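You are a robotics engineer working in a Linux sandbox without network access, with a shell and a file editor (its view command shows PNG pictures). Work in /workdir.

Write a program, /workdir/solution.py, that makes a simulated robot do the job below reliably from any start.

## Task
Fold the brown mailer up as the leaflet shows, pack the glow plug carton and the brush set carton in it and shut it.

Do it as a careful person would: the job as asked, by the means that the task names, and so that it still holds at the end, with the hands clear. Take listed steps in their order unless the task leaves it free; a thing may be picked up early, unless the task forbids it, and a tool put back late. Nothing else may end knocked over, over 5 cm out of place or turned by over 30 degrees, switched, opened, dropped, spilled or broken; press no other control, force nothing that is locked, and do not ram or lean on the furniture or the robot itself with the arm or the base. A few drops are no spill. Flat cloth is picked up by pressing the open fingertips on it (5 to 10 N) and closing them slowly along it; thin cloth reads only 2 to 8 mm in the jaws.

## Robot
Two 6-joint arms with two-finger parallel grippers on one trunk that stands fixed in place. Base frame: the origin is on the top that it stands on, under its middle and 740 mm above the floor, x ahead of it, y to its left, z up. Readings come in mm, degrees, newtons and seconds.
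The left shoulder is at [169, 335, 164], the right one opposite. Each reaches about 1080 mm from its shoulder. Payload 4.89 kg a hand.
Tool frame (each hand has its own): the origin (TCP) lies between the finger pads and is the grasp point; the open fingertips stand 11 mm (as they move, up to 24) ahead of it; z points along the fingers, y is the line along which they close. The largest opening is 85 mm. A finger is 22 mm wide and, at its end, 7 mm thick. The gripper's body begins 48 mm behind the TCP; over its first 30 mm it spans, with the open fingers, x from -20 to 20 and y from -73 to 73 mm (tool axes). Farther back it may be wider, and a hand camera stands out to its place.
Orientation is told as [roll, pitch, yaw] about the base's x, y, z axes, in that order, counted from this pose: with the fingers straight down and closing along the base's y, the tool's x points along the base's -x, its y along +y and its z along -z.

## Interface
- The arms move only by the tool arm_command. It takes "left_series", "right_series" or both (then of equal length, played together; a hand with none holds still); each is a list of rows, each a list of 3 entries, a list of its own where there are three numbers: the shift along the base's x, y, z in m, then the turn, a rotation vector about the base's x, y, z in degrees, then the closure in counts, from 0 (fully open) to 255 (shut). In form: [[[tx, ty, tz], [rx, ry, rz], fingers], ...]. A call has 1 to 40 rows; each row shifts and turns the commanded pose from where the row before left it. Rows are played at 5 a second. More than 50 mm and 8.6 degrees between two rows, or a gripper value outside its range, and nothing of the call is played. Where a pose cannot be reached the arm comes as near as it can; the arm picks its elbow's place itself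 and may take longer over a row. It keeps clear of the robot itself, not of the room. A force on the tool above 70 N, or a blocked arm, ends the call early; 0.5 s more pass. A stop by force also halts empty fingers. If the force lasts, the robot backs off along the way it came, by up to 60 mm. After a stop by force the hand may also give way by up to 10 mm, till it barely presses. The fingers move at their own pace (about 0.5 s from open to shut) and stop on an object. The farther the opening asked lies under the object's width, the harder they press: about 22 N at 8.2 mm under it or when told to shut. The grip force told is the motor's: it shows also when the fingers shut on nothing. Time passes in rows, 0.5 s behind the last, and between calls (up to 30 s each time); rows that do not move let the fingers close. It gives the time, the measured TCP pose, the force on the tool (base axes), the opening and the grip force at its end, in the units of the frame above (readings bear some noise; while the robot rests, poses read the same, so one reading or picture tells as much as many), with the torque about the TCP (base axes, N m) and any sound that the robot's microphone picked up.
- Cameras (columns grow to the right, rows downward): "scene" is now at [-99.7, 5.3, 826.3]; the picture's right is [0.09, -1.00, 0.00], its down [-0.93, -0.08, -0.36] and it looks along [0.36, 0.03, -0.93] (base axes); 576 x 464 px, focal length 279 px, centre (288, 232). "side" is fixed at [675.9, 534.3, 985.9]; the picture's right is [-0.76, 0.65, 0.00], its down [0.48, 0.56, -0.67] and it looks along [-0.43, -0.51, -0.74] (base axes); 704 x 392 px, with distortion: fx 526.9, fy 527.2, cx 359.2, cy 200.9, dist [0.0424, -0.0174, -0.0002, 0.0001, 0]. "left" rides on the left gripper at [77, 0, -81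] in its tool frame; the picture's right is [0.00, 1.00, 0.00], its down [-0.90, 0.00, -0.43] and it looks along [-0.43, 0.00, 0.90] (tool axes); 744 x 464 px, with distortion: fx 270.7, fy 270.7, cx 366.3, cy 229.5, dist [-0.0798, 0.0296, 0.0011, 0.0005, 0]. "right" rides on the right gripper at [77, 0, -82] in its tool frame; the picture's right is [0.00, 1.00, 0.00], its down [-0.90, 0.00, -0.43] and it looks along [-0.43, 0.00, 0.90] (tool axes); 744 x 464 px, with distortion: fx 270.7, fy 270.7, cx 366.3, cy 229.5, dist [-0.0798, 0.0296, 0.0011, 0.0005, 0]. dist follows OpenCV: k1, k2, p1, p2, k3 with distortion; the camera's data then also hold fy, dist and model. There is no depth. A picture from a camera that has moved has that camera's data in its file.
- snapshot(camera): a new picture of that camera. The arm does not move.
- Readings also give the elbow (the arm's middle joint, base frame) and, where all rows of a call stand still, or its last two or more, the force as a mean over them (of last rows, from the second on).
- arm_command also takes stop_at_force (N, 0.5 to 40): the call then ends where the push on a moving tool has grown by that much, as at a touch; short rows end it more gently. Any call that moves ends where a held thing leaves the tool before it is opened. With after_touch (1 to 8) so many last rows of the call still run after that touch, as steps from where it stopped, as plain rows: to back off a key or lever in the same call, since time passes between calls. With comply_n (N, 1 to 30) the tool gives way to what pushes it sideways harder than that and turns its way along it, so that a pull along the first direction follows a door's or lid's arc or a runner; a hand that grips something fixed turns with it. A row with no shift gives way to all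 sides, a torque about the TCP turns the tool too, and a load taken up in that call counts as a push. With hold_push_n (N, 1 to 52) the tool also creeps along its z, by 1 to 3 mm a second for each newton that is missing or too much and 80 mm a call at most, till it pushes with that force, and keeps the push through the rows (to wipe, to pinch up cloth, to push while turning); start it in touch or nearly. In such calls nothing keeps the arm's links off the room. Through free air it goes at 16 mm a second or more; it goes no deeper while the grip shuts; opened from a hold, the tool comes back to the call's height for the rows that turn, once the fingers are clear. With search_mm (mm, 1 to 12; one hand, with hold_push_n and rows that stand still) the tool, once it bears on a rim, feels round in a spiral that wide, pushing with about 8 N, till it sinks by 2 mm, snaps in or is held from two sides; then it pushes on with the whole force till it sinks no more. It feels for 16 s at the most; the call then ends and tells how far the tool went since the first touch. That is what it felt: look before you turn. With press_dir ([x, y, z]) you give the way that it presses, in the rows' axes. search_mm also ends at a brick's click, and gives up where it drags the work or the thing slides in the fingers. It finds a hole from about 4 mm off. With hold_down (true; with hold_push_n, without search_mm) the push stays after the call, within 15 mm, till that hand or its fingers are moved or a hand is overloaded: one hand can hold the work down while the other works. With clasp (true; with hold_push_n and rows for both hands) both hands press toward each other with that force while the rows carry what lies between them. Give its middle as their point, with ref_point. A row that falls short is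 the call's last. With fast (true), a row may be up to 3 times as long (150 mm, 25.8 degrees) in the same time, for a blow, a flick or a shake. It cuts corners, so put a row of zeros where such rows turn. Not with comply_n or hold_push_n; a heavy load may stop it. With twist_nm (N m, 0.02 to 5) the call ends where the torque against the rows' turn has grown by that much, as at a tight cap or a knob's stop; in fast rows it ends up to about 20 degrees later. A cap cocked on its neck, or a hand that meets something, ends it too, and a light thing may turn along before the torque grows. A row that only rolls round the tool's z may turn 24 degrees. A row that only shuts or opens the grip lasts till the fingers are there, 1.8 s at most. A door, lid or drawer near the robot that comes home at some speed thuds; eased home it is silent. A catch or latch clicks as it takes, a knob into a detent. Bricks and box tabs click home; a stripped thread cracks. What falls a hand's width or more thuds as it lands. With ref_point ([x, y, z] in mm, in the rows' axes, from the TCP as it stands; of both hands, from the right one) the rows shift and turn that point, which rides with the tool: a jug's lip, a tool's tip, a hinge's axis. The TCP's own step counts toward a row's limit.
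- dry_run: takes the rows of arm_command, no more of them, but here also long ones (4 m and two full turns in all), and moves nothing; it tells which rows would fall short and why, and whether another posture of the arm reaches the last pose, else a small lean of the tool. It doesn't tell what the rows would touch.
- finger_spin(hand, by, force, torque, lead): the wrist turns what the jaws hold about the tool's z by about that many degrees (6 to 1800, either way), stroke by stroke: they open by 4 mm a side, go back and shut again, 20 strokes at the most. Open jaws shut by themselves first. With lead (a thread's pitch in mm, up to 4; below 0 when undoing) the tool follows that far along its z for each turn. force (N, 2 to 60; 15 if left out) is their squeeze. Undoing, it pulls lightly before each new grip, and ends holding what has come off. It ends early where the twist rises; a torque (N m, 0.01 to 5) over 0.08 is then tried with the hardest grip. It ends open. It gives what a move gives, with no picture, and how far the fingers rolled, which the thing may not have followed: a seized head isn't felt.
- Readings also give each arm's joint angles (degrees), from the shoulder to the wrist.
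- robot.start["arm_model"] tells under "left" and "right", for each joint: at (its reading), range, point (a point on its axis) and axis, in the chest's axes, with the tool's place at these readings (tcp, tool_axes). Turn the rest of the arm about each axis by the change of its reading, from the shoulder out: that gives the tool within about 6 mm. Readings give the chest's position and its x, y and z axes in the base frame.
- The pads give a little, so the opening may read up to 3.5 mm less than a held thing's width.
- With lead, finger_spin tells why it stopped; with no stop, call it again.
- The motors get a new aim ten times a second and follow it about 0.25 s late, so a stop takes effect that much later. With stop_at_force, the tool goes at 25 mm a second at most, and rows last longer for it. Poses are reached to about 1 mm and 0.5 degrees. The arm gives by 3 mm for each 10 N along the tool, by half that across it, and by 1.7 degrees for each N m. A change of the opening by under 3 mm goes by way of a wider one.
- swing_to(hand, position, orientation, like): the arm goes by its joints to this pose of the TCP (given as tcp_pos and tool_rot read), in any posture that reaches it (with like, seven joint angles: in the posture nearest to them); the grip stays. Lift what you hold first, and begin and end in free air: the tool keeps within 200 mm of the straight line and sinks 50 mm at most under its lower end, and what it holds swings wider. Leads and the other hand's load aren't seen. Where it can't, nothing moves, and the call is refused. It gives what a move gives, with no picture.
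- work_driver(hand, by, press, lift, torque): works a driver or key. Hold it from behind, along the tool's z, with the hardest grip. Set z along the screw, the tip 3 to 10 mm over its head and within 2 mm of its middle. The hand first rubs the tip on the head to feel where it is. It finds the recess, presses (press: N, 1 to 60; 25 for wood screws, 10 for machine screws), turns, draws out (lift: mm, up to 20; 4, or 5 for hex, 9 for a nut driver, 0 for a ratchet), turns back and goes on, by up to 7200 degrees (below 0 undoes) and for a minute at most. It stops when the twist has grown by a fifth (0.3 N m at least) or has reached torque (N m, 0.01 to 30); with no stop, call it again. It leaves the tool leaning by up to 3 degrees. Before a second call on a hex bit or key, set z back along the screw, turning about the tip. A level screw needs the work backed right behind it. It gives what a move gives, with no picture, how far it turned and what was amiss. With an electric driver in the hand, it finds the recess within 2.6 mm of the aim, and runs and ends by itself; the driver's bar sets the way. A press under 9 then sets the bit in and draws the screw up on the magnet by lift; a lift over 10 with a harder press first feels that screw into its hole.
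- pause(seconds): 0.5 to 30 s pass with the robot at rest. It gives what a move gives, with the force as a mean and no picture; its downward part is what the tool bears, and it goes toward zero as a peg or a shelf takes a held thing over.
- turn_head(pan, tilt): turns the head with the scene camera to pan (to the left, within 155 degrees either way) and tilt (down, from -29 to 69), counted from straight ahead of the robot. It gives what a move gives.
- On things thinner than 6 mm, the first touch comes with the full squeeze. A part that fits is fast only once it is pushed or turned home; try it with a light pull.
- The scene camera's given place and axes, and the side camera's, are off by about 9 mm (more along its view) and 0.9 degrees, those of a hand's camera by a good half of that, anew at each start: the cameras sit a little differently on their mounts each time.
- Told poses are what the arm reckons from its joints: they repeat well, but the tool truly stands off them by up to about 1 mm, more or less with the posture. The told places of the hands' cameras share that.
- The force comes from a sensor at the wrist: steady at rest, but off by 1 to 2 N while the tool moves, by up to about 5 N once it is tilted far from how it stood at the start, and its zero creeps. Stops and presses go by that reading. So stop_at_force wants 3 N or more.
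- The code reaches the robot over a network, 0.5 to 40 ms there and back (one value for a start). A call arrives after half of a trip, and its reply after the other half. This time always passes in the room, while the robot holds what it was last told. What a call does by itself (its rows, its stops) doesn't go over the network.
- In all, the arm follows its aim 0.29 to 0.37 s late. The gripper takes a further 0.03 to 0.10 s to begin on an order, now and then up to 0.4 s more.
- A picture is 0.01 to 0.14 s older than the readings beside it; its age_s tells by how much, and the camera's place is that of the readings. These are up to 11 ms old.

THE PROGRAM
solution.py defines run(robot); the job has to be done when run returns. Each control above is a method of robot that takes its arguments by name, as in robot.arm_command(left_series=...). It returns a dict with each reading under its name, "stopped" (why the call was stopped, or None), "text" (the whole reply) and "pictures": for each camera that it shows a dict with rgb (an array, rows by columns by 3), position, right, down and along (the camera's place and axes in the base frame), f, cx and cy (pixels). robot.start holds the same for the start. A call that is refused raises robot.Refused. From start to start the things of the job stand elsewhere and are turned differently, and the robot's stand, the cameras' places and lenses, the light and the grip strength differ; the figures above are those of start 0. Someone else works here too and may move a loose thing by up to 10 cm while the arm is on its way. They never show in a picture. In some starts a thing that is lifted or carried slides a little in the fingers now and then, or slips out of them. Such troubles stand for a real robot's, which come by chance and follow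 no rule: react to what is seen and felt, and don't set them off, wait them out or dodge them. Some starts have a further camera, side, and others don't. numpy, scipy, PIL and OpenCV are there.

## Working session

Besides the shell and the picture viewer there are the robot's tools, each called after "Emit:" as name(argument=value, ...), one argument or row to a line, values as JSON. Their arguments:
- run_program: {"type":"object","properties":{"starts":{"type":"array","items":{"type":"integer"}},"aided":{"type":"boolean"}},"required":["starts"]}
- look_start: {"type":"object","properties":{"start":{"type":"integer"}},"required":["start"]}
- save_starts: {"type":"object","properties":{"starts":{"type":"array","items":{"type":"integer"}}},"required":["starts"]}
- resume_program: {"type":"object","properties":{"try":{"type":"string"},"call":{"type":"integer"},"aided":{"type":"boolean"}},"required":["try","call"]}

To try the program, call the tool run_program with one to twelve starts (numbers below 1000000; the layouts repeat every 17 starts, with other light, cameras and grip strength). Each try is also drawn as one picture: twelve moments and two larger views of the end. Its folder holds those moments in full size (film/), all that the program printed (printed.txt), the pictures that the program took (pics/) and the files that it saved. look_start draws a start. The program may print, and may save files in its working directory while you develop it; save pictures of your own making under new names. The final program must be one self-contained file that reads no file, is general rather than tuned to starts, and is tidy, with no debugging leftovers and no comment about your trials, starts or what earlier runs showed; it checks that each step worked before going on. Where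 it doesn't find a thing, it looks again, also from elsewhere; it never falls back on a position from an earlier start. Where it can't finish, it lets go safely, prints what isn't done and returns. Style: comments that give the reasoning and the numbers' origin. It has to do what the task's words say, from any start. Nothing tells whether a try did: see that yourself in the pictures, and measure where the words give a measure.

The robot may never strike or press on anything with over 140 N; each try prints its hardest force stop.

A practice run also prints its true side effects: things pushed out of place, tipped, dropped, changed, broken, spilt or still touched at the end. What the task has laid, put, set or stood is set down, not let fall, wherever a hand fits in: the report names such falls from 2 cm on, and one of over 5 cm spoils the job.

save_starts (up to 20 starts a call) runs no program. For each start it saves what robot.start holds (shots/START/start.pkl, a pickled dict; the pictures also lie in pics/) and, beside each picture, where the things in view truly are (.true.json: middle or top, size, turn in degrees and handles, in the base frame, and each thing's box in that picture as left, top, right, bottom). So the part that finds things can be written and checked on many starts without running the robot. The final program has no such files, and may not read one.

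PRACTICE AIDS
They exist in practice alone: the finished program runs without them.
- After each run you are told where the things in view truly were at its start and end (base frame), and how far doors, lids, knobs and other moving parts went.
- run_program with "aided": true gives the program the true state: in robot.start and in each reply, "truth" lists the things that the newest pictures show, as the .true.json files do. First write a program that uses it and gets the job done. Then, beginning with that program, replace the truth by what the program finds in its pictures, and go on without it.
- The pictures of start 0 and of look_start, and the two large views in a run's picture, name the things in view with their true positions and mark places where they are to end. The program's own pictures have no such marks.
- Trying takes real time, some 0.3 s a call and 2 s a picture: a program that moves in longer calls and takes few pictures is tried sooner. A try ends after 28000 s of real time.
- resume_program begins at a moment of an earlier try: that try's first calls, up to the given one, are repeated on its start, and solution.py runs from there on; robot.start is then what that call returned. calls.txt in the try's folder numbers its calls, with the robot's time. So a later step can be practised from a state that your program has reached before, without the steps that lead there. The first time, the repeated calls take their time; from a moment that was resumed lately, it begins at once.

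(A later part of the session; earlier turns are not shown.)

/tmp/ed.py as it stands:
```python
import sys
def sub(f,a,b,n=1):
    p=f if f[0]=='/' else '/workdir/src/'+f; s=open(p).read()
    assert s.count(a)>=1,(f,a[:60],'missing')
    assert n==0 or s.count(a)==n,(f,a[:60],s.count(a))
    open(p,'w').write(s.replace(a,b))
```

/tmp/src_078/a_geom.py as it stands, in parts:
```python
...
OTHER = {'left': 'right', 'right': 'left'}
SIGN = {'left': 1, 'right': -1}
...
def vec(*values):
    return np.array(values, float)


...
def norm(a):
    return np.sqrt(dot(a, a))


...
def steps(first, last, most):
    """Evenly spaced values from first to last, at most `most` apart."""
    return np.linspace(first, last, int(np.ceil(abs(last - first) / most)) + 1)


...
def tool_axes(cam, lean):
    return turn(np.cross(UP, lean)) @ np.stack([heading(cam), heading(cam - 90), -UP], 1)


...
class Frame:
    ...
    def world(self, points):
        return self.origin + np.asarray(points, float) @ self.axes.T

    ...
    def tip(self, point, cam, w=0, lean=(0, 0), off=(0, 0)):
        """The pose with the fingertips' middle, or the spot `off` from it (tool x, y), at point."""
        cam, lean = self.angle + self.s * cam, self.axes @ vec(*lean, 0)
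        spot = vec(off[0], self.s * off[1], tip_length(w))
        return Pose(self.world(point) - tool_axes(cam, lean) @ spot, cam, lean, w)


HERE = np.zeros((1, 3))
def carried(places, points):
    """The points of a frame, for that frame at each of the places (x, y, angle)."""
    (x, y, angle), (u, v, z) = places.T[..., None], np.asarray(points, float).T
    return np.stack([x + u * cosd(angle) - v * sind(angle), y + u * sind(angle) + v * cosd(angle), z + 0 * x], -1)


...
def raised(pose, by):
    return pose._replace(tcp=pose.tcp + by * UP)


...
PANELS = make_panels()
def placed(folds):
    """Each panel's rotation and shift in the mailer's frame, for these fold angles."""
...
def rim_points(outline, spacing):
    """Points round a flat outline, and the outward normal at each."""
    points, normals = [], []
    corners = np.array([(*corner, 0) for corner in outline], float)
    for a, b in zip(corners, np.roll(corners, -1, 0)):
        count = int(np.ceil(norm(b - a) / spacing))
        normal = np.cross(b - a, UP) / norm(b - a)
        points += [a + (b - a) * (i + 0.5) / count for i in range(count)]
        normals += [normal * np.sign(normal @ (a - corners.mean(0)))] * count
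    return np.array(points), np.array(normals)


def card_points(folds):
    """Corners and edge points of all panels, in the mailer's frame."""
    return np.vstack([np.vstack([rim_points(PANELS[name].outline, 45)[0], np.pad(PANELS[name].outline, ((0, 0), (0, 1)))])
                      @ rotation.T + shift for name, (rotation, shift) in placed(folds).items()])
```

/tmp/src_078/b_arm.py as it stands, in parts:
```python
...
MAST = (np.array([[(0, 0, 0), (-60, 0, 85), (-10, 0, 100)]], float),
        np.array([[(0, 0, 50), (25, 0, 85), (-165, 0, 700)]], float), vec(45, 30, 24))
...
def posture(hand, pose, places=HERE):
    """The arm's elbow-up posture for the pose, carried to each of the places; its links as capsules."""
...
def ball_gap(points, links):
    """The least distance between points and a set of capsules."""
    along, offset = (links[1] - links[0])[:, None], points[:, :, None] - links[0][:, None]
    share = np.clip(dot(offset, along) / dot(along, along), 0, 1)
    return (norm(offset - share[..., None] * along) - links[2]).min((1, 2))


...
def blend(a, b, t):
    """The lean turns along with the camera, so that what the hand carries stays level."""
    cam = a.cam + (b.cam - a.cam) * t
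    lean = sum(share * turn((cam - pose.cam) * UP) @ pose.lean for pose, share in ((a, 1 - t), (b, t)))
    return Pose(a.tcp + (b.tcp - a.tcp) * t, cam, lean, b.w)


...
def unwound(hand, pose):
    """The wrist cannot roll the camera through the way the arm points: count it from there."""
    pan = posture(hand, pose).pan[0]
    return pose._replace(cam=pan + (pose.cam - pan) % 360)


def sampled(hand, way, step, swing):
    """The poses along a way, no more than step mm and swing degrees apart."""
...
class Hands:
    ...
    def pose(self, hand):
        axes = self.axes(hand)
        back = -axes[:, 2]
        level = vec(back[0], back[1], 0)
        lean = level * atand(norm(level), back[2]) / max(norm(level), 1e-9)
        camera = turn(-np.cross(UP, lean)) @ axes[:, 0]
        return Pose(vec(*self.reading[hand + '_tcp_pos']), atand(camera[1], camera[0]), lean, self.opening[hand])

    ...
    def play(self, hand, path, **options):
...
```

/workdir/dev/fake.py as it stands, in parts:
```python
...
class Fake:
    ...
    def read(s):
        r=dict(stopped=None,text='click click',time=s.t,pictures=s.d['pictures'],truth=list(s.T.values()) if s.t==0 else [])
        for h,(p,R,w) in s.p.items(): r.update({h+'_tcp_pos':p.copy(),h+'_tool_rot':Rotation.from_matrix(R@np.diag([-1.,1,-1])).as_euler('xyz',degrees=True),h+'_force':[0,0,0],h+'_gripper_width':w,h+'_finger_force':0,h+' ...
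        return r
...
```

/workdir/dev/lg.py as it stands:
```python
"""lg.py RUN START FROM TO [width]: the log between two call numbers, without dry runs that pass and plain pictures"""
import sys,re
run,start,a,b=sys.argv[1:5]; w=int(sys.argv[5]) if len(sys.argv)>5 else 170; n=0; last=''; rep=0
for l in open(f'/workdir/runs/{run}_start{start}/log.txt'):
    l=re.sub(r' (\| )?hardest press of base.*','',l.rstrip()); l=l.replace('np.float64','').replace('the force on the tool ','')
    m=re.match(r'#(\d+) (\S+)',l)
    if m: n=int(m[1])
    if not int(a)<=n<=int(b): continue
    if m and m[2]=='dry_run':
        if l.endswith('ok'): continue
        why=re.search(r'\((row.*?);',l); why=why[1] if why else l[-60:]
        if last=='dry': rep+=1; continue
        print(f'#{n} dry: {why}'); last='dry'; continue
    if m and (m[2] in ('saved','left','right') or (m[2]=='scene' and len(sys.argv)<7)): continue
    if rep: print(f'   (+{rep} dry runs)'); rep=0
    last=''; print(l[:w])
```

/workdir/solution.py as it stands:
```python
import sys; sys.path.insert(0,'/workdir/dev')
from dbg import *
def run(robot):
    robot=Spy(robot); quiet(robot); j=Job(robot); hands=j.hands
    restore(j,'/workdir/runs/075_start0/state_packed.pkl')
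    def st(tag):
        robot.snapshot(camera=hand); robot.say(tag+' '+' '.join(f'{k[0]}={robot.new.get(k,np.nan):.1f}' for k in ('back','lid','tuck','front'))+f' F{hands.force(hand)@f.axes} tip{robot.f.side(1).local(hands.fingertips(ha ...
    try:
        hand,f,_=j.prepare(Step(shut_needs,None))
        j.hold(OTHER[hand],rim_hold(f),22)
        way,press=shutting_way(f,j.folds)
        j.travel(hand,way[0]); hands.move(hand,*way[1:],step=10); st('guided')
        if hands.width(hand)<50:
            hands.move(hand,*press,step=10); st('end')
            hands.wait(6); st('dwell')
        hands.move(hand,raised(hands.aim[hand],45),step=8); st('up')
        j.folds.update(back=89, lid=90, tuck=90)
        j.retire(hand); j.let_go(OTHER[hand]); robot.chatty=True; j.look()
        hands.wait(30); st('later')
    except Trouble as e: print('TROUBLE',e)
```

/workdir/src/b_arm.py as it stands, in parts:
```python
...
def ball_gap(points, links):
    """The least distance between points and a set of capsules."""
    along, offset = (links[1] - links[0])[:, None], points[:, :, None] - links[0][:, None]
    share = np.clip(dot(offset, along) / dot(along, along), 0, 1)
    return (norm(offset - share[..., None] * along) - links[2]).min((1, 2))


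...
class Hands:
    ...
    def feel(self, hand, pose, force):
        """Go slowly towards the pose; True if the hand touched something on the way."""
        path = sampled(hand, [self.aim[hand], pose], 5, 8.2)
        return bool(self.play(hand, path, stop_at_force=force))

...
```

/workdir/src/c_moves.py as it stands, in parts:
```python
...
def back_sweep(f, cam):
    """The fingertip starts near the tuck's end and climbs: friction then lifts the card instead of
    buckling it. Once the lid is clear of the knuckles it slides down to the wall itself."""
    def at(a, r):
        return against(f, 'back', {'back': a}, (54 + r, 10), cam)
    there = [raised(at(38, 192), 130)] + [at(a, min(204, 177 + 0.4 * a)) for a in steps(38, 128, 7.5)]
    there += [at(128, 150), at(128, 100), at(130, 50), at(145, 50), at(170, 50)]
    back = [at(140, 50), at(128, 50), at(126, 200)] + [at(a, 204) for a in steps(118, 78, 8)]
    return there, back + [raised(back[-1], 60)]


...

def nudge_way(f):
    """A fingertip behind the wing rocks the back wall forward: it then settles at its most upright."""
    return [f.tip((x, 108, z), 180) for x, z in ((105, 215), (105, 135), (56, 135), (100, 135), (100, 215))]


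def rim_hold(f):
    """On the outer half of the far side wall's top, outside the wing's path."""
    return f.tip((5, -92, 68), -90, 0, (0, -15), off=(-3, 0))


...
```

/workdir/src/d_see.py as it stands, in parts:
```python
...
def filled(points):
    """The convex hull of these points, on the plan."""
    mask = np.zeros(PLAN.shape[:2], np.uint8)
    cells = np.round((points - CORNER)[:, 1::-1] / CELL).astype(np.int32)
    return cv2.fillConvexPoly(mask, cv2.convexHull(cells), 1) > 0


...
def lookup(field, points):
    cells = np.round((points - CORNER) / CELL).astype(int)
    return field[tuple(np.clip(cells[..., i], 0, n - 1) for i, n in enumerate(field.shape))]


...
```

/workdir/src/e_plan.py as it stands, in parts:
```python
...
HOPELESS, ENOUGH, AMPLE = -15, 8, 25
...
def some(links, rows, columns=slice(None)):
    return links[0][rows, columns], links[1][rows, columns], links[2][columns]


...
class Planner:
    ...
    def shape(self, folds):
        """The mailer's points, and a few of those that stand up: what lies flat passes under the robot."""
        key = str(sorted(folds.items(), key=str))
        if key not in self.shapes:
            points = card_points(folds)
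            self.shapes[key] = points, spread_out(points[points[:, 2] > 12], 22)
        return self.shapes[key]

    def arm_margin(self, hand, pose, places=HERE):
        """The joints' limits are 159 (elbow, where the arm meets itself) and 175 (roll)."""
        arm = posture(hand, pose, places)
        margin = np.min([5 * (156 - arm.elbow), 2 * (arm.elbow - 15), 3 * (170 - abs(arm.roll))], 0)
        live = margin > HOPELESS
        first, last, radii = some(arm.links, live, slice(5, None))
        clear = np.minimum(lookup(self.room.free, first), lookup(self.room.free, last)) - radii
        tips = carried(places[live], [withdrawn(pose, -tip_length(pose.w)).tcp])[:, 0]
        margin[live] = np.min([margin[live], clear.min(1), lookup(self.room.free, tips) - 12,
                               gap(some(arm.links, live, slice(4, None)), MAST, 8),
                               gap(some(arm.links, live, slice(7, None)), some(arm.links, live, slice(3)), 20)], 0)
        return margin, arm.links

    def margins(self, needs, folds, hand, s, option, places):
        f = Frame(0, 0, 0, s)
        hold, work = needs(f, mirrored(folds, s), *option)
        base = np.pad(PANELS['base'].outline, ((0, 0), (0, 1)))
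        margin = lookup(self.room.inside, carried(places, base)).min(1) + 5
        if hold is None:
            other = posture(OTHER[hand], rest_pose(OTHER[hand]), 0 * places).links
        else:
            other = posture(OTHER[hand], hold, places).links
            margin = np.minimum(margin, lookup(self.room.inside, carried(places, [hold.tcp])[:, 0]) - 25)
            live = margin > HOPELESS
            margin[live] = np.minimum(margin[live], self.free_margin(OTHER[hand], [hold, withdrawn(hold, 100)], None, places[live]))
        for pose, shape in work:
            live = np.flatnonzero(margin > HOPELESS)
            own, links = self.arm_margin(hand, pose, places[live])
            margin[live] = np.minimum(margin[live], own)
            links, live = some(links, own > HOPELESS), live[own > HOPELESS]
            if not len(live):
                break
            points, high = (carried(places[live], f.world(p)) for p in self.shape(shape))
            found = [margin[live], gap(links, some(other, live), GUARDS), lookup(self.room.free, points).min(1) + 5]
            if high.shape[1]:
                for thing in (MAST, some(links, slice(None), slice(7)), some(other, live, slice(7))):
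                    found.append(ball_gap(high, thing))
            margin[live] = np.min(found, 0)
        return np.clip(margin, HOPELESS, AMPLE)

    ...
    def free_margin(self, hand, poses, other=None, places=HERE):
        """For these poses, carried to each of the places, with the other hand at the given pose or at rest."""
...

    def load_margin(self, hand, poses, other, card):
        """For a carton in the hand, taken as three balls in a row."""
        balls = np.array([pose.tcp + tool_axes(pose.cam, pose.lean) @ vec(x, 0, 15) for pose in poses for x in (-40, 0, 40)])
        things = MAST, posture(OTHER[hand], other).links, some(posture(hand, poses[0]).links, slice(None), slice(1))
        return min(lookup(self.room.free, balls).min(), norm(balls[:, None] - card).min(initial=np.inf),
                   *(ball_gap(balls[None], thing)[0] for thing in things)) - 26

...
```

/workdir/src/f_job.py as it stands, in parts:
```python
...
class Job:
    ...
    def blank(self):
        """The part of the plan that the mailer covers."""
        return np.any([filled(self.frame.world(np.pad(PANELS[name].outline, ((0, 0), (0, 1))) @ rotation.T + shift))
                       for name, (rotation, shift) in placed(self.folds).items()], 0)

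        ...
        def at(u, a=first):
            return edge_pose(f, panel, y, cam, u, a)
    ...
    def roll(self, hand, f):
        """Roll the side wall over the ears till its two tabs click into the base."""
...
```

```bash
cd /workdir; python3 dev/lg.py 079 12 126 245 175 2>/dev/null | head -50; echo ------; python3 dev/lg.py 079 3 214 300 175 2>/dev/null | head -60
```

```text
#126 look front=42/0 tuck=35 at[222.  55.  59.] err[-0.1 -1. ] 0.3
slide Way(margin=(25.0), hand='left', s=-1, option=(-26,)) [[222.0, 55.0, 59.0], [234.0, 54.0, 70.0]]
#128 245s l38 tip[-109.5   23.6   80.3] F[ 0.5  1.  -0.1] w46.0 oF[ 1.1  0.8 -0.1] el108 j7 -133
#129 248s l9 tip[-65.3  24.   27.1] F[-0.8  1.1 10.5] w8.0 oF[0.8 1.  0.1] el117 j7 -137
#130 249s l3 tip[-63.3   0.9  31. ] F[-1.3  3.1  6.9] w4.0 oF[1.1 0.8 0.4] el112 j7 -130
#131 250s l1 tip[-63.6   0.7  30.8] F[-0.8  2.9  8.3] w4.0 oF[1.  0.8 0. ] el112 j7 -130
#132 253s l5 tip[-95.9  -5.5  90. ] F[0.6 0.7 0.2] w30.0 oF[1.1 0.9 0. ] el104 j7 -128
#133 dry: row 2: the arm would meet the other arm
   (+14 dry runs)
Trying again: the left arm finds no way to where it should go
#148 255s l6 tip[-137.2  -13.4  170.2] F[ 0.3  0.2 -0.7] w42.0 oF[1.3 0.6 0.2] el91 j7 -125
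#149 dry: row 1: the arm would meet the other arm
   (+59 dry runs)
#211 look front=41 tuck=34 at[240.  68.  70.] err[ 0.2 -0.5] -0.5
front_needs Way(margin=(12.5), hand='right', s=-1, option=(0, 90)) [239.6  68.   69.5]
#212 dry: row 1: the arm would meet the other arm
   (+14 dry runs)
Trying again: the left arm finds no way to where it should go
#227 262s l6 tip[-157.9   25.2  176.1] F[ 0.7  1.2 -0.7] w54.0 oF[ 1.3  0.4 -0.2] el90 j7 -125 left hand out of reach, approached as far as the arm can: row 2 (row 2: the arm 
#228 dry: row 1: the arm would meet the other arm
------
#214 look front=80 back=96 tuck=23 fe+=-34 be+=-34/-70 fe-=-36 be-=-32/-35 at[211. 143. 167.] err[0.7 0.8] -0.2
#214 next_wall done 911s
slide Way(margin=(25.0), hand='left', s=1, option=(58,)) [[211.0, 143.0, 167.0], [126.0, 180.0, 90.0], [108.0, 162.0, 70.0], [108.0, 126.0, 50.0]]
#216 479s l12 tip[-68.5  59.5  88.9] F[-0.1 -0.2  0.9] w38.1 oF[ 1.4 -1.1 -1.4] el125 j7 114
#217 483s l9 tip[-57.2  59.2  25.1] F[-0.2  0.5  1.9] w2.9 oF[ 2.3 -1.  -1.1] el131 j7 114
#218 487s l20 tip[174.8  66.2  25.6] F[-0.3 -0.5 -0.6] w2.9 oF[ 2.  -0.9 -1.7] el144 j7 38
#219 488s l1 tip[174.9  65.9  24.9] F[-0.3 -0.6 -0.2] w2.9 oF[ 2.1 -0.5 -1.4] el144 j7 38
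#220 490s l5 tip[181.   77.2  94.2] F[-0.3 -0.2 -0.6] w30.1 oF[ 1.4 -0.8 -1.8] el136 j7 40
Trying again: the left arm finds no way to where it should go
#221 492s l6 tip[188.2  91.1 184.2] F[-0.3 -0.2 -0.2] w41.9 oF[ 2.1 -0.4 -1.6] el125 j7 42
#222 dry: row 6: the arm can't take that pose from this posture
#224 497s r12 tip[-253.7  830.9  355.8] F[ 0.7 -0.8  0.6] w0.0 oF[-0.4 -0.1 -0.5] el101 j7 -2
#226 500s r12 tip[-285.2  394.5  320.6] F[ 1.2 -0.1 -1.6] w0.0 oF[-0.4 -0.2 -0.5] el99 j7 24
#229 look front=80 back=90 tuck=24 fe+=-36 be+=-35 fe-=-33 be-=-35 at[109. 126.  50.] err[0.4 0.1] -0.1
side_needs Way(margin=(20.912258254066316), hand='right', s=-1, option=()) [109.1 126.4  49.9]
#231 505s l7 tip[-89.9  50.  130.5] F[-0.2 -0.6  0.3] w32.0 oF[ 0.5  2.5 -1.3] el136 j7 34
#234 508s l7 tip[-53.4  50.    8.5] F[ 0.2 -0.1  0.5] w32.0 oF[ 0.4  2.2 -2.1] el151 j7 28
#235 509s l1 tip[-53.5  50.1   7.8] F[ 0.3 -0.2  0.7] w2.9 oF[ 0.4  1.8 -1.9] el151 j7 28
#236 511s l4 tip[-53.6  49.9   7.6] F[ 3.9  6.3 28.7] w2.9 oF[ 0.6  1.7 -2. ] el151 j7 28
#238 516s r20 tip[ 102.8 -156.9   68.8] F[ 0.8  2.2 -1.4] w0.0 oF[ 3.1  5.7 27.9] el111 j7 -33
#239 517s r2 tip[103.1 -99.9  28.9] F[ 1.3  2.  -2.3] w0.0 oF[ 3.2  4.9 27.5] el114 j7 -24
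#240 521s r18 tip[ 25.1 -57.2  27.3] F[-1.4  0.3 -0.8] w0.0 oF[ 3.1  4.8 28.7] el139 j7 -2
#241 pause {'seconds': 6}
#243 530s r7 tip[   0.3 -157.2   76.4] F[ 0.   2.1 -1.3] w0.0 oF[ 2.4  3.8 27.7] el142 j7 -24
#245 533s r12 tip[-110.4 -132.8   89.9] F[-1.   0.4  0. ] w0.0 oF[ 1.6  3.2 26.1] el146 j7 -12
#246 534s r2 tip[-100.8 -103.2   27.7] F[-0.4  0.7 -0.2] w0.0 oF[ 1.9  3.5 26.2] el149 j7 -5
#247 538s r17 tip[-22.  -58.5  27.4] F[ 0.6 -0.1 -0.5] w0.0 oF[ 2.   3.8 27. ] el136 j7 3
#248 pause {'seconds': 6}
#250 546s r7 tip[ -28.8 -140.    90.1] F[-0.1  1.4 -0.4] w0.0 oF[ 1.2  2.  23.4] el136 j7 -10
#251 549s l7 tip[-53.8  51.4  13.7] F[ 0.5 -0.6 -0.3] w2.9 oF[ 0.4  0.9 -0.3] el155 j7 32
#254 552s r11 tip[ -21.  -253.4  107.8] F[-0.2  0.4  0.6] w0.0 oF[ 0.4 -0.6 -0.1] el131 j7 -24
#255 554s r7 tip[ -20.2 -228.    10.7] F[-0.  -1.1  0.4] w0.0 oF[ 0.1  0.8 -0.2] el138 j7 -20
#256 556s l7 tip[-54.7  47.6   5.4] F[ 4.6  5.7 29.5] w2.9 oF[-0.2 -0.7 -0.5] el152 j7 29
#257 559s r11 tip[ -20.3 -118.6   94.1] F[ 0.5 -0.1  0.4] w29.6 oF[ 4.1  5.9 28.7] el131 j7 -3
#258 561s r10 tip[-20.2 -85.8  52.3] F[-0.5  5.1  4.1] w30.7 oF[ 4.3  5.6 29.1] el128 j7 10
#260 564s r8 tip[ 31.  -79.4  26.8] F[-1.6  1.6  1.6] w34.7 oF[ 3.7  4.  26.7] el137 j7 13
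#261 566s r9 tip[ 32.  -88.2  29.8] F[-1.5 -2.7 -1.4] w9.6 oF[ 2.4  0.1 25. ] el138 j7 12
#263 568s r5 tip[ 33.1 -86.6  22.6] F[-1.4 -2.4 24.7] w9.6 oF[ 1.7 -1.3 21.6] el138 j7 12 heard: click, click
#264 569s r3 tip[ 33.6 -87.   17.8] F[-2.5 -3.8 27.9] w9.6 oF[ 2.5 -0.4 24.4] el138 j7 12
#265 570s r3 tip[ 33.2 -86.8  16.3] F[-4.4 -3.5 38.4] w9.6 oF[ 2.2 -0.1 23.7] el138 j7 12
clicks 2
#266 573s r7 tip[-11.5 -85.8 100.2] F[-0.8  1.1  0.1] w30.4 oF[ 2.5  0.3 25.1] el122 j7 12
#268 576s r12 tip[  43.4 -176.6  172.8] F[-0.2  1.3 -0.9] w0.0 oF[ 1.6 -0.6 22.6] el139 j7 -15
#269 577s r2 tip[  88.4 -128.2  112.2] F[-0.4 -0.9 -0.1] w0.0 oF[ 0.9 -0.3 22.8] el136 j7 -3
#270 581s r16 tip[ 24.  -46.  110.5] F[-0.9  0.4 -0.9] w0.0 oF[-0.5  1.  22.1] el142 j7 9
#271 pause {'seconds': 6}
#273 590s r7 tip[ -15.9 -142.8  158. ] F[ 0.2  1.3 -0.8] w0.0 oF[ 0.1  1.5 23.7] el149 j7 -12
#275 594s r20 tip[-140.8 -499.9  320.9] F[ 0.2  1.8 -1.6] w0.0 oF[-0.4  0.3 21.9] el99 j7 24
#276 597s l9 tip[-87.9  50.1 130.5] F[-0.  -0.3  0.1] w32.0 oF[ 0.   1.2 -1.3] el136 j7 34
Trying again: the left arm finds no way to where it should go
#277 599s l6 tip[-88.2  50.  221.9] F[ 0.4 -0.7  0.1] w44.0 oF[ 0.1  1.  -0.8] el125 j7 34
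#279 603s r12 tip[-543.6 -670.2  356.5] F[-0.3  0.3  0.9] w0.0 oF[-0.1 -0.7 -0.1] el101 j7 -1
#281 607s r12 tip[-140.6 -501.6  319.9] F[-0.4  1.4 -0.8] w0.0 oF[ 0.1 -0.4  0.1] el99 j7 24
#284 look front=89 back=90 tuck=24 fe+=-33 be+=-35 fe-=80/90 be-=90 w-=89 o-=90 t-=90 i-=90 at[109. 126.  50.] err[-0.4 -0.5] 0.1
slide Way(margin=(12.264157758439836), hand='right', s=-1, option=(58,)) [[109.0, 126.0, 50.0], [126.0, 54.0, 50.0], [126.0, -108.0, -40.0], [108.0, -126.0, -50.0]]
#286 634s r31 tip[-57.2 -57.7  90.8] F[-0.2  0.6  1. ] w38.1 oF[ 0.3 -0.7  0. ] el122 j7 -74
#287 637s r9 tip[-55.7 -58.4  25.8] F[-0.2  1.4  0.1] w2.9 oF[ 0.4 -0.7  0.1] el126 j7 -74
#288 642s r22 tip[-243.3  -98.2   26.3] F[ 0.2  0.4 -0.6] w2.9 oF[ 0.3 -0.5  0.2] el150 j7 30
#289 643s r1 tip[-243.1  -98.1   25.7] F[0.3 0.8 0.7] w2.9 oF[ 0.2 -0.7  0.3] el150 j7 30
#290 645s r5 tip[-243.6  -96.6   96.2] F[-0.4  0.5 -0.5] w30.1 oF[ 0.5 -0.8  0.2] el143 j7 31
```

```bash
cd /workdir; python3 dev/lg.py 079 3 440 660 175 2>/dev/null | head -70; ls runs/079_start3/*.pkl runs/079_start12/*.pkl | tr '\n' ' '; cat dev/dry.py | head -40; cat dev/fake.py
```

```text
in box 0.8027972027972028
#442 920s r21 tip[313.7 -14.5 320.8] F[-2.1 -0.9 -1.4] w0.0 oF[0.6 0.6 2.6] el99 j7 24
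#445 look front=90 back=86 lid=-30 tuck=65 fe+=80/90 be+=79/90 w+=88 o+=89 t+=88 i+=90 fe-=81/90 be-=81/89 w-=89 o-=89 t-=56/87 i-=95 at[ 146. -122.  -32.] err[ 1.3 -0.1] 0.7
grasp brush set carton [ 249.2 -381.   -91.4] left [ 430. -420.  380.] (180, 0) 21.5
#447 926s r10 tip[401.8 -95.  356.4] F[-1.7 -1.1 -0.2] w0.0 oF[0.8 0.6 3.1] el101 j7 -1
#449 931s l23 tip[ 228.4 -160.9   57.3] F[0.1 0.7 1.2] w71.5 oF[-1.4 -1.5  0.1] el54 j7 -24
hover [ 249.2 -381.   -91.4] [ 248.6 -380.8  -91.6]
#452 932s l1 tip[ 227.8 -161.3   41.8] F[0.6 0.6 1.3] w71.5 oF[-1.4 -1.4  0.1] el55 j7 -24
#453 934s l6 tip[ 227.9 -161.3   11.4] F[0.6 0.2 0.9] w71.5 oF[-1.5 -1.3  0.8] el57 j7 -24
#454 936s l1 tip[ 227.9 -161.3    6. ] F[0.5 0.2 0.9] w48.0 oF[-1.4 -1.5  0.8] el57 j7 -24
#455 937s l1 tip[ 227.4 -161.    36.2] F[-0.1  0.4 -0.2] w48.0 oF[-1.  -1.5  0.9] el55 j7 -24
#457 940s r10 tip[315.  -14.4 319.8] F[-2.1 -0.6 -1.2] w0.0 oF[ 0.3 -0.1 -0.3] el99 j7 24
#458 dry: row 2: the arm would meet the other arm
   (+5 dry runs)
#465 941s l3 tip[ 228.2 -161.7   36.3] F[ 0.1  0.2 -0.3] w48.0 oF[-1.9 -0.3 -1.3] el55 j7 -24
#466 942s l6 tip[ 228.2 -161.6   31.1] F[0.3 0.2 0.3] w48.0 oF[-2.  -0.2 -1.4] el55 j7 -24 left hand out of reach, approached as far as the arm can: row 2 (row 2: the arm woul
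#467 944s l1 tip[ 228.2 -161.6   36.8] F[0.4 0.1 1.1] w72.0 oF[-2.1 -0.3 -1.2] el55 j7 -24
#468 945s l2 tip[ 228.  -161.8  105.8] F[0.2 0.4 0. ] w72.0 oF[-1.8 -0.5 -1.1] el51 j7 -24
Trying again: the left arm finds no way to where it should go
#469 947s l6 tip[ 228.2 -161.8  199.6] F[0.5 0.3 0. ] w84.0 oF[-1.1 -0.3 -0.8] el40 j7 -24
#470 dry: row 1: the arm would meet the other arm
   (+59 dry runs)
#532 look front=92 back=86 lid=-30 tuck=65 fe+=81/90 be+=82/90 w+=89 o+=90 t+=88 i+=90 fe-=80/90 be-=81/89 w-=88 o-=89 t-=56/87 i-=95 at[ 147. -121.  -33.] err[1.2 0.9] 0.5
grasp brush set carton [ 248.6 -380.8  -91.6] left [ 430. -420.  380.] (180, 0) 21.5
#534 956s r10 tip[402.3 -95.4 356.6] F[-1.6 -0.7  0.6] w0.0 oF[0.4 0.4 0.1] el101 j7 -1
#536 957s l5 tip[ 228.4 -161.1   58. ] F[0.2 1.  1.1] w72.0 oF[-1.1 -1.2  0.6] el54 j7 -25
hover [ 248.6 -380.8  -91.6] [ 249.7 -382.6  -91.2]
#539 958s l1 tip[ 230.4 -162.    43.5] F[-0.   0.2  0.9] w72.0 oF[-1.  -1.6  0.3] el54 j7 -24
#540 960s l6 tip[ 230.3 -162.1   13.3] F[0.1 0.3 1. ] w72.0 oF[-1.1 -1.4  0.6] el56 j7 -24
#541 962s l1 tip[ 230.4 -162.1    7.7] F[-0.1  0.7  3.3] w48.0 oF[-1.2 -1.3  0.5] el56 j7 -24
#542 963s l1 tip[ 230.  -161.9   37. ] F[ 0.5  0.2 -0.5] w48.0 oF[-1.2 -1.3  0.2] el55 j7 -24
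#544 966s r10 tip[314.4 -14.5 319.6] F[-1.3 -0.8 -1.2] w0.0 oF[0.2 0.8 0. ] el99 j7 24
#545 dry: row 2: the arm would meet the other arm
   (+5 dry runs)
#552 968s l3 tip[ 230.5 -162.7   36.7] F[ 0.2  0.5 -0.1] w48.0 oF[-1.9 -0.7 -0.6] el54 j7 -24
#553 969s l6 tip[ 230.4 -162.5   31.3] F[0.3 0.2 0.2] w48.0 oF[-1.7 -0.6 -0.4] el55 j7 -24 left hand out of reach, approached as far as the arm can: row 2 (row 2: the arm woul
#554 970s l1 tip[ 230.4 -162.6   37.1] F[0.4 0.4 0.9] w72.0 oF[-1.6 -1.  -0.1] el55 j7 -24
#555 971s l2 tip[ 230.5 -162.7  105.3] F[0.3 0.2 0.4] w72.0 oF[-2.1 -1.  -0.6] el50 j7 -24
Trying again: the left arm finds no way to where it should go
#556 973s l6 tip[ 230.4 -162.9  200. ] F[ 0.4  0.1 -0.3] w84.0 oF[-2.1 -1.1 -0.7] el39 j7 -24
#557 dry: row 1: the arm would meet the other arm
   (+59 dry runs)
#619 look front=92 back=85 lid=-29 tuck=65 fe+=79/90 be+=81/90 w+=88 o+=89 t+=88 i+=90 fe-=81/90 be-=81/89 w-=88 o-=89 t-=56/87 i-=95 at[ 146. -121.  -32.] err[1.2 0.4] 0.6
grasp brush set carton [ 249.7 -382.6  -91.2] left [ 430. -420.  380.] (180, 0) 21.260359692232846
#621 982s r10 tip[401.1 -96.4 356.9] F[-1.3 -0.5  0.1] w0.0 oF[0.4 0.6 0.1] el101 j7 -1
#623 984s l5 tip[ 230.4 -162.    57.2] F[0.1 0.3 1.1] w72.0 oF[-1.9 -0.8  0.1] el54 j7 -24
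hover [ 249.7 -382.6  -91.2] [ 251.1 -381.3   88.6]
#626 985s l1 tip[ 230.7 -160.8   43.4] F[0.4 0.4 1.3] w72.0 oF[-1.9 -1.1  0. ] el55 j7 -24
#627 987s l6 tip[ 230.6 -160.9   13.3] F[0.3 0.1 1.2] w72.0 oF[-1.6 -1.  -0.1] el56 j7 -24
#628 989s l1 tip[ 230.6 -160.9    7.8] F[0.  0.4 1.1] w48.0 oF[-1.5 -1.1 -0.2] el56 j7 -24
#629 990s l1 tip[ 231.1 -160.    36.9] F[ 0.4 -0.1 -0.4] w48.0 oF[-1.5 -0.8  0.1] el55 j7 -24
#631 993s r10 tip[315.1 -13.8 319.5] F[-2.1 -0.6 -1.5] w0.0 oF[ 0.2  0.1 -0.5] el99 j7 24
#632 dry: row 2: the arm would meet the other arm
   (+3 dry runs)
#637 1000s l30 tip[-43.8  -0.1  96.2] F[0.6 1.  0.2] w48.0 oF[-1.9 -0.  -0.9] el114 j7 -53
#640 dry: row 9: the arm would meet the other arm
   (+3 dry runs)
#645 1008s l30 tip[176.6  77.8 109.4] F[1.5 5.3 1.4] w48.0 oF[-1.8  0.4 -0.5] el100 j7 -51 the right upper arm leant on something, up to 74 N
Trying again: the left arm was stopped: stopped in row 24 (left hand): passed its limit at 88 N (the readings are from after the stop); the commanded pose is now the measured 
#646 1010s l6 tip[177.5  81.3 201.5] F[ 0.3 -0.3 -0.3] w60.0 oF[-1.5  0.6 -0.7] el92 j7 -51 the right upper arm leant on something, up to 10 N | heard: thud
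#648 1016s l24 tip[ 76.3 497.1 321. ] F[0.7 0.3 2.6] w0.0 oF[-1.7 -0.2 -1. ] el99 j7 24
#651 look front=90 back=89 lid=-29 tuck=61 fe+=77/90 be+=78/90 w+=69 o+=87 t+=88 i+=90 fe-=86/90 be-=85/90 w-=89 o-=91 t-=49/87 i-=93 at[164. -88. -34.] err[ 0.6 -2. ] 0.4
#656 1021s r10 tip[ 406.  -129.2  356.7] F[-0.8 -1.1  0.3] w0.0 oF[0.4 0.1 2.7] el101 j7 -1
#658 1024s l10 tip[-62.8 567.9 356.9] F[ 0.1 -0.   0.6] w0.0 oF[-0.9 -1.1  0.3] el101 j7 -1
runs/079_start12/look019.pkl runs/079_start12/look037.pkl runs/079_start12/look059.pkl runs/079_start12/look087.pkl runs/079_start12/look098.pkl runs/079_start12/look126.pkl runs/079_start12/look211.pkl runs/079_start12/look290.pkl runs/079_start12/look369.pkl runs/079_start12/look448.pkl runs/079_start12/look527.pkl runs/079_start12/look606.pkl runs/079_start12/look685.pkl runs/079_start12/look764.pkl runs/079_start12/look828.pkl runs/079_start12/look902.pkl runs/079_start12/state_126.pkl runs/079_start12/state_19.pkl runs/079_start12/state_211.pkl runs/079_start12/state_290.pkl runs/079_start12/state_369.pkl runs/079_start12/state_37.pkl runs/079_start12/state_448.pkl runs/079_start12/state_527.pkl runs/079_start12/state_59.pkl runs/079_start12/state_606.pkl runs/079_start12/state_685.pkl runs/079_start12/state_764.pkl runs/079_start12/state_828.pkl runs/079_start12/state_87.pkl runs/079_start12/state_902.pkl runs/079_start12/state_98.pkl runs/079_start3/look019.pkl runs/079_start3/look041.pkl runs/079_start3/look069.pkl runs/079_start3/look080.pkl runs/079_start3/look091.pkl runs/079_start3/look119.pkl runs/079_start3/look130.pkl runs/079_start3/look156.pkl runs/079_start3/look188.pkl runs/079_start3/look214.pkl runs/079_start3/look229.pkl runs/079_start3/look284.pkl runs/079_start3/look295.pkl runs/079_start3/look306.pkl runs/079_start3/look317.pkl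 runs/079_start3/look369.pkl runs/079_start3/look394.pkl runs/079_start3/look423.pkl runs/079_start3/look445.pkl runs/079_start3/look532.pkl runs/079_start3/look619.pkl runs/079_start3/look651.pkl runs/079_start3/look712.pkl runs/079_start3/look734.pkl runs/079_start3/look745.pkl runs/079_start3/look768.pkl runs/079_start3/look779.pkl runs/079_start3/look807.pkl runs/079_start3/look818.pkl runs/079_start3/look841.pkl runs/079_start3/look852.pkl runs/079_start3/look875.pkl runs/079_start3/look910.pkl runs/079_start3/state_119.pkl runs/079_start3/state_130.pkl runs/079_start3/state_156.pkl runs/079_start3/state_188.pkl runs/079_start3/state_19.pkl runs/079_start3/state_214.pkl runs/079_start3/state_229.pkl runs/079_start3/state_284.pkl runs/079_start3/state_295.pkl runs/079_start3/state_306.pkl runs/079_start3/state_317.pkl runs/079_start3/state_369.pkl runs/079_start3/state_394.pkl runs/079_start3/state_41.pkl runs/079_start3/state_423.pkl runs/079_start3/state_445.pkl runs/079_start3/state_532.pkl runs/079_start3/state_619.pkl runs/079_start3/state_651.pkl runs/079_start3/state_69.pkl runs/079_start3/state_712.pkl runs/079_start3/state_734.pkl runs/079_start3/state_745.pkl runs/079_start3/state_768.pkl runs/079_start3/state_779.pkl runs/079_start3/state_80.pkl runs/079_start3/state_807.pkl runs/079_start3/state_818.pkl runs/079_start3/state_841.pkl runs/079_start3/state_852.pkl runs/079_start3/state_875.pkl runs/079_start3/state_91.pkl runs/079_start3/state_910.pkl """python3 dev/dry.py x y ang : plays solution.py without physics, prints tight spots"""
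import sys,os,runpy,io,contextlib,re
sys.path.insert(0,'/workdir/dev'); os.chdir('/tmp')
import lib; from lib import *
x,y,a=map(float,sys.argv[1:4])
lib.Bot.snap=lambda s,cam=None: None
rb=Fake(Frame(x,y,a),{'left':Pose(A(300,200,260),90,A(0,0,0),0),'right':Pose(A(300,-200,260),-90,A(0,0,0),0)},(571,148,-87))
with contextlib.redirect_stdout(io.StringIO()): runpy.run_path('/workdir/solution.py')['run'](rb)
for l in open('log.txt'):
    g,el,j7=map(int,re.search(r"gap\((-?\d+).* el(\d+) j7 (\d+)",l).groups())
    if g<12 or el>153 or j7>165: print(re.sub(r' e\[.*?\] F\[.*?\]','',l.strip()))
print('end',rb.t)
"""runs solution.py against a kinematic stand-in, to catch slips of the pen"""
import sys; sys.path.insert(0,'/workdir/dev')
from off import *
import dbg,os
class Fake:
    class Refused(Exception): pass
    def __init__(s,n):
        d,T=start(n); s.d=d; s.T=T; H=Hands(Still(d)); s.p={h:[H.pose(h).tcp,H.axes(h),85] for h in HANDS}; s.t=0; s.start=s.read(); s.first=True
    def read(s):
        r=dict(stopped=None,text='click click',time=s.t,pictures=s.d['pictures'],truth=list(s.T.values()) if s.t==0 else [])
        for h,(p,R,w) in s.p.items(): r.update({h+'_tcp_pos':p.copy(),h+'_tool_rot':Rotation.from_matrix(R@np.diag([-1.,1,-1])).as_euler('xyz',degrees=True),h+'_force':[0,0,0],h+'_gripper_width':w,h+'_finger_force':0,h+'_joint angles':[0]*7})
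        return r
    def snapshot(s,camera): return s.read()
    def pause(s,seconds): s.t+=seconds; return s.read()
    def turn_head(s,**k): return s.read()
    def arm_command(s,left_series=None,right_series=None,**kw):
        for h,rows in (('left',left_series),('right',right_series)):
            for d,rv,c in rows or []:
                assert norm(vec(*d))<=.05 and norm(vec(*rv))<=8.6,(d,rv)
                P=s.p[h]; P[0]=P[0]+1000*np.array(d); P[1]=turn(rv)@P[1]; P[2]=85.2*(1-c/255); s.t+=.2
        s.t+=.5; return s.read()
if __name__=='__main__':
    os.chdir('/tmp'); Spy.say=lambda *a: None
    def look(j):
        j.frame=j.frame or j.robot.f
        if not j.cartons:
            for c in CARTONS: t=j.robot.truth[c.name]; j.cartons[c.name]=vec(*t['centre'][:2],t['yaw'])
    Job.look=look; Job.lift_edge=lambda j,h,f,p,y,cam: j.travel(h,raised(edge_pose(f,p,y,cam,70),100))
    Hands.width=lambda s,h: 49
    ns={}; exec(open('/workdir/solution.py').read(),ns)
    for n in map(int,sys.argv[1:]): r=Fake(n); t=time.time(); print('==',n); ns['run'](r); print('sim',round(r.t),'real',round(time.time()-t))
```

```bash
cd /workdir; rm -rf /tmp/src_083; cp -r src /tmp/src_083; python3 dev/lg.py 079 3 156 190 170 s | head -30; python3 - <<'E'
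import sys; sys.path.insert(0,'/tmp')
from ed import sub
# ---- geometry
sub('a_geom.py','''def card_points(folds):
    """Corners and edge points of all panels, in the mailer's frame."""
    return np.vstack([np.vstack([rim_points(PANELS[name].outline, 45)[0], np.pad(PANELS[name].outline, ((0, 0), (0, 1)))])
                      @ rotation.T + shift for name, (rotation, shift) in placed(folds).items()])''',
'''def corners(panel):
    return np.pad(PANELS[panel].outline, ((0, 0), (0, 1)))


def card_points(folds, spacing=45):
    """Corners and edge points of all panels, in the mailer's frame."""
    return np.vstack([np.vstack([rim_points(PANELS[name].outline, spacing)[0], corners(name)]) @ rotation.T + shift
                      for name, (rotation, shift) in placed(folds).items()])''')
sub('a_geom.py','''    corners = np.array([(*corner, 0) for corner in outline], float)
    for a, b in zip(corners, np.roll(corners, -1, 0)):''','''    ends = np.array([(*corner, 0) for corner in outline], float)
    for a, b in zip(ends, np.roll(ends, -1, 0)):''')
sub('a_geom.py','(a - corners.mean(0))','(a - ends.mean(0))')
sub('e_plan.py',"""        base = np.pad(PANELS['base'].outline, ((0, 0), (0, 1)))
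        margin = lookup(self.room.inside, carried(places, base)).min(1) + 5""","""        margin = lookup(self.room.inside, carried(places, corners('base'))).min(1) + 5""")
sub('f_job.py',"""filled(self.frame.world(np.pad(PANELS[name].outline, ((0, 0), (0, 1))) @ rotation.T + shift))""","""filled(self.frame.world(corners(name) @ rotation.T + shift))""")
sub('b_arm.py',"""    return (norm(offset - share[..., None] * along) - links[2]).min((1, 2))""","""    return (norm(offset - share[..., None] * along) - links[2]).min((1, 2), initial=np.inf)""")
sub('e_plan.py',"""            if high.shape[1]:
                for thing in (MAST, some(links, slice(None), slice(7)), some(other, live, slice(7))):
                    found.append(ball_gap(high, thing))
""","""            found += [ball_gap(high, thing) for thing in (MAST, some(links, slice(None), slice(7)), some(other, live, slice(7)))]
""")
sub('b_arm.py','''        path = sampled(hand, [self.aim[hand], pose], 5, 8.2)
        return bool(self.play(hand, path, stop_at_force=force))''','''        path = sampled(hand, [self.aim[hand], pose], 5, 8.2)
        return any(self.play(hand, path[i:i + 40], stop_at_force=force) for i in range(0, len(path), 40))''')
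# ---- back sweep
sub('c_moves.py',"""    there = [raised(at(38, 192), 130)] + [at(a, min(204, 177 + 0.4 * a)) for a in steps(38, 128, 7.5)]
""","""    there = [f.tip((262, 10, z), cam) for z in (250, 130)] + [at(a, min(204, 177 + 0.4 * a)) for a in steps(46, 128, 7.5)]
""")
sub('c_moves.py',"""    buckling it. Once the lid is clear of the knuckles it slides down to the wall itself.\"\"\"""","""    buckling it. Once the lid is clear of the knuckles it slides down to the wall itself. The hand
    comes down well behind, lest the knuckles meet the tuck end-on.\"\"\"""")
s=open('src/c_moves.py').read()
a=s.index('def nudge_way'); b=s.index('def rim_hold'); open('src/c_moves.py','w').write(s[:a]+s[b:])
# ---- routes
s=open('src/e_plan.py').read()
a=s.index('    def load_margin')
s=s[:a]+'''    def clearance(self, hand, pose, other, card, laden):
        """From what the robot does not check itself: the room and the card's points. A carton in the
        hand, taken as three balls in a row, must also keep off the robot."""
        links = posture(hand, pose).links
        found = [self.room_gap(links)[0], ball_gap(card[None], links)[0]]
        if laden:
            balls = pose.tcp + vec((-40, 0, 15), (0, 0, 15), (40, 0, 15)) @ tool_axes(pose.cam, pose.lean).T
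            things = MAST, posture(OTHER[hand], other).links, some(links, slice(None), slice(1))
            found.append(min(lookup(self.room.free, balls).min(), norm(balls[:, None] - card).min(initial=np.inf),
                             *(ball_gap(balls[None], thing)[0] for thing in things)) - 26)
        return min(found)

    def routes(self, hand, start, goal, other, card, heights, laden):
        """Up, across and down: first the ways with room all round, high ones before low ones. Then those that
        pass close to the robot, which checks that itself, and last those close to anything else."""
        def over(pose, height):
            least, top = min(5, self.free_margin(hand, [pose], other)[0] - 3), 0
            for rise in steps(0, max(0, height - pose.tcp[2]), 40)[1:]:
                if self.free_margin(hand, [raised(pose, rise)], other)[0] < least:
                    break
                top = rise
            return raised(pose, top)

        def clearance(poses):
            return min(self.clearance(hand, pose, other, card, laden) for pose in poses)
        vias = None, (330, 0), (400, SIGN[hand] * 280), (220, 0), (480, 0)
        least, tight = min(0, clearance([start, goal])) - (0 if laden else 8), []
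        for via, height in [*itertools.product(vias, heights), *itertools.product(vias, (200, 130))]:
            way = [over(start, height), over(goal, height)]
            if via:
                way.insert(1, blend(*(unwound(hand, pose) for pose in way), 0.5)._replace(tcp=vec(*via, height)))
            poses = sampled(hand, way, 30, 15)
            clear, own = clearance(poses), self.free_margin(hand, poses[:-1], other)[0]
            if min(clear, own) >= 5:
                yield [*way, goal]
            elif clear >= least:
                tight.append((4 * min(clear, 5) + np.clip(own, HOPELESS, 5), [*way, goal]))
        yield from (way for _, way in sorted(tight, key=lambda route: -route[0]))
'''
open('src/e_plan.py','w').write(s)
sub('e_plan.py','''    def arm_margin(self, hand, pose, places=HERE):''','''    def room_gap(self, links):
        """For the wrist and the hand: the upper links pass high over everything on the table."""
        first, last, radii = some(links, slice(None), slice(5, None))
        return (np.minimum(lookup(self.room.free, first), lookup(self.room.free, last)) - radii).min(1)

    def arm_margin(self, hand, pose, places=HERE):''')
sub('e_plan.py','''        first, last, radii = some(arm.links, live, slice(5, None))
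        clear = np.minimum(lookup(self.room.free, first), lookup(self.room.free, last)) - radii
''','')
sub('e_plan.py','np.min([margin[live], clear.min(1), lookup','np.min([margin[live], self.room_gap(some(arm.links, live)), lookup')
E
grep -n "retire\|let_go\|self.hold(" src/f_job.py
```

```text
#156 look front=93 tuck=36 fe+=-35 fe-=-37 at[203. 145. 169.] err[0.5 1.4] 0.5
back_needs Way(margin=(10.275124112891966), hand='left', s=-1, option=(-205, 90)) [203.2 144.7 169.5]
#158 343s r24 tip[ -0.9 206.8 102.5] F[1.1 0.5 0.6] w71.5 oF[ 0.  -0.1  2. ] el134 j7 -26
#159 scene fe+=-36 front=92 fe-=-36 tuck=33 at[204.0, 146.0, 2.0] 169 tilt0
#161 346s r5 tip[ -0.5 206.9  17.4] F[ 0.3 -0.6  1. ] w71.5 oF[-0.3 -0.2  2.2] el141 j7 -26
#162 347s r5 tip[ -0.8 206.9   3.3] F[1.6 2.1 8.9] w72.3 oF[-0.1  0.1  2.4] el142 j7 -26
#163 349s r5 tip[ -0.9 207.1   3.1] F[ 2.1  3.6 14.6] w73.6 oF[-0.3 -0.3  2.4] el142 j7 -26
#164 351s r6 tip[ -0.5 207.    2.9] F[ 2.2 -1.9 22.4] w75.5 oF[-0.3 -0.1  2.4] el142 j7 -26
#165 353s r6 tip[ -0.5 207.1   2.5] F[ 1.9  3.  29.8] w77.1 oF[-0.3  0.1  2.5] el142 j7 -26
#166 354s r4 tip[ -0.5 207.    2.6] F[ 2.   0.5 31.6] w78.1 oF[-0.4  0.2  2.4] el142 j7 -26
#168 361s l28 tip[280.8   2.9  79.4] F[-1.1 -0.1 -0.6] w46.1 oF[ 2.5  0.8 31.6] el144 j7 19
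#169 363s l9 tip[236.8   3.7  24.5] F[ 7.  -1.4  8.6] w2.9 oF[ 2.   0.5 31.1] el153 j7 9
#170 367s l17 tip[-25.2   1.  181.7] F[1.4 1.3 1.6] w3.2 oF[ 2.2 -1.  31. ] el123 j7 -71
#171 pause {'seconds': 3}
#172 373s l6 tip[127.8   2.3 181.2] F[-1.1 -0.5  0.1] w3.2 oF[ 2.1 -0.4 30.8] el136 j7 -47
#173 375s l5 tip[127.2   1.8 251.6] F[-0.4 -0.2 -0.1] w30.1 oF[ 2.2 -0.3 30.7] el126 j7 -47
#175 376s l4 tip[214.5  -6.7 237.8] F[-0.3  0.1  0.9] w0.0 oF[ 1.9  0.5 30.6] el129 j7 -29
#176 377s l3 tip[215.5  -5.6 132.7] F[ 2.6 -1.9  4.4] w0.0 oF[1.3 1.6 8.1] el144 j7 -28 stopped in row 3 (left hand): passed its limit at 70 N (the readings are from afte
#177 379s r1 tip[ -0.8 206.6   2.2] F[ 1.6  2.3 35. ] w78.1 oF[ 2.3 -1.3  4.1] el142 j7 -26
Trying again: the left arm was stopped: stopped in row 3 (left hand): passed its limit at 70 N (the readings are from after the stop); the commanded pose is now the measu
#178 381s l6 tip[215.2  -6.  221.8] F[ 0.  -0.1 -0.2] w0.0 oF[ 1.8  2.  35.6] el131 j7 -29
#179 384s r6 tip[ -0.1 209.   82.6] F[ 0.8 -0.1 -0.4] w85.1 oF[-0.1  0.3  0.2] el137 j7 -27
#181 390s r25 tip[-278.3  404.7  320.7] F[ 0.7 -0.8 -1.8] w0.0 oF[ 0.2 -0.2  0.2] el99 j7 24
#183 394s r12 tip[-231.9  840.7  356.5] F[ 0.5 -0.2  0.4] w0.0 oF[ 0.2 -0.3  0.1] el101 j7 -1
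#185 398s r12 tip[-279.5  403.6  320. ] F[ 1.  -0.9 -1.3] w0.0 oF[-0.1  0.1  0.1] el99 j7 24
#186 scene tuck=9 w+=-3 back=52 front=92 at[206.0, 146.0, 2.0] 169 tilt0
#188 look front=93 back=53 tuck=9 fe+=-36 fe-=-37 at[205. 145. 169.] err[0.5 1.2] -0.3
back_needs Way(margin=(12.799913778939256), hand='left', s=-1, option=(-175, 90)) [205.3 144.9 168.7]
#190 406s r24 tip[  2.1 206.2  97.7] F[0.5 0.4 0.6] w71.5 oF[-0.4  0.   0.3] el148 j7 -32
28:            self.retire(hand)
44:                self.retire(hand, idle_poses(hand)[i])
49:            self.retire(hand)
131:    def retire(self, hand, pose=None):
149:    def let_go(self, hand):
151:        self.retire(hand)
167:                    self.retire(hand, idle_poses(hand)[i])
217:        self.retire(hand)
224:            self.retire(OTHER[hand], idle)
313:                self.retire(grasp.hand)
314:                self.retire(OTHER[grasp.hand])
330:        self.hold(OTHER[hand], edge_hold(f, panel, y), 35, 5.5 * outward * vec(1, 1, 0))
349:        self.retire(hand)
350:        self.let_go(OTHER[hand])
362:        self.hold(OTHER[hand], corner_hold(f, holding_cam), 32)
365:        self.retire(hand)
366:        self.let_go(OTHER[hand])
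372:        self.hold(OTHER[hand], flap_hold(f, y), 32)
384:        self.retire(hand)
385:        self.let_go(OTHER[hand])
399:            self.retire(hand)
460:        self.retire(hand)
462:        self.retire(holder)
499:        self.hold(OTHER[hand], rim_hold(f), 22)
507:        self.retire(hand)
508:        self.let_go(OTHER[hand])
529:            self.retire(OTHER[hand])
542:        self.retire(hand)
551:        self.hold(OTHER[hand], rim_hold(f), 22)
562:        self.retire(hand)
563:        self.let_go(OTHER[hand])
```

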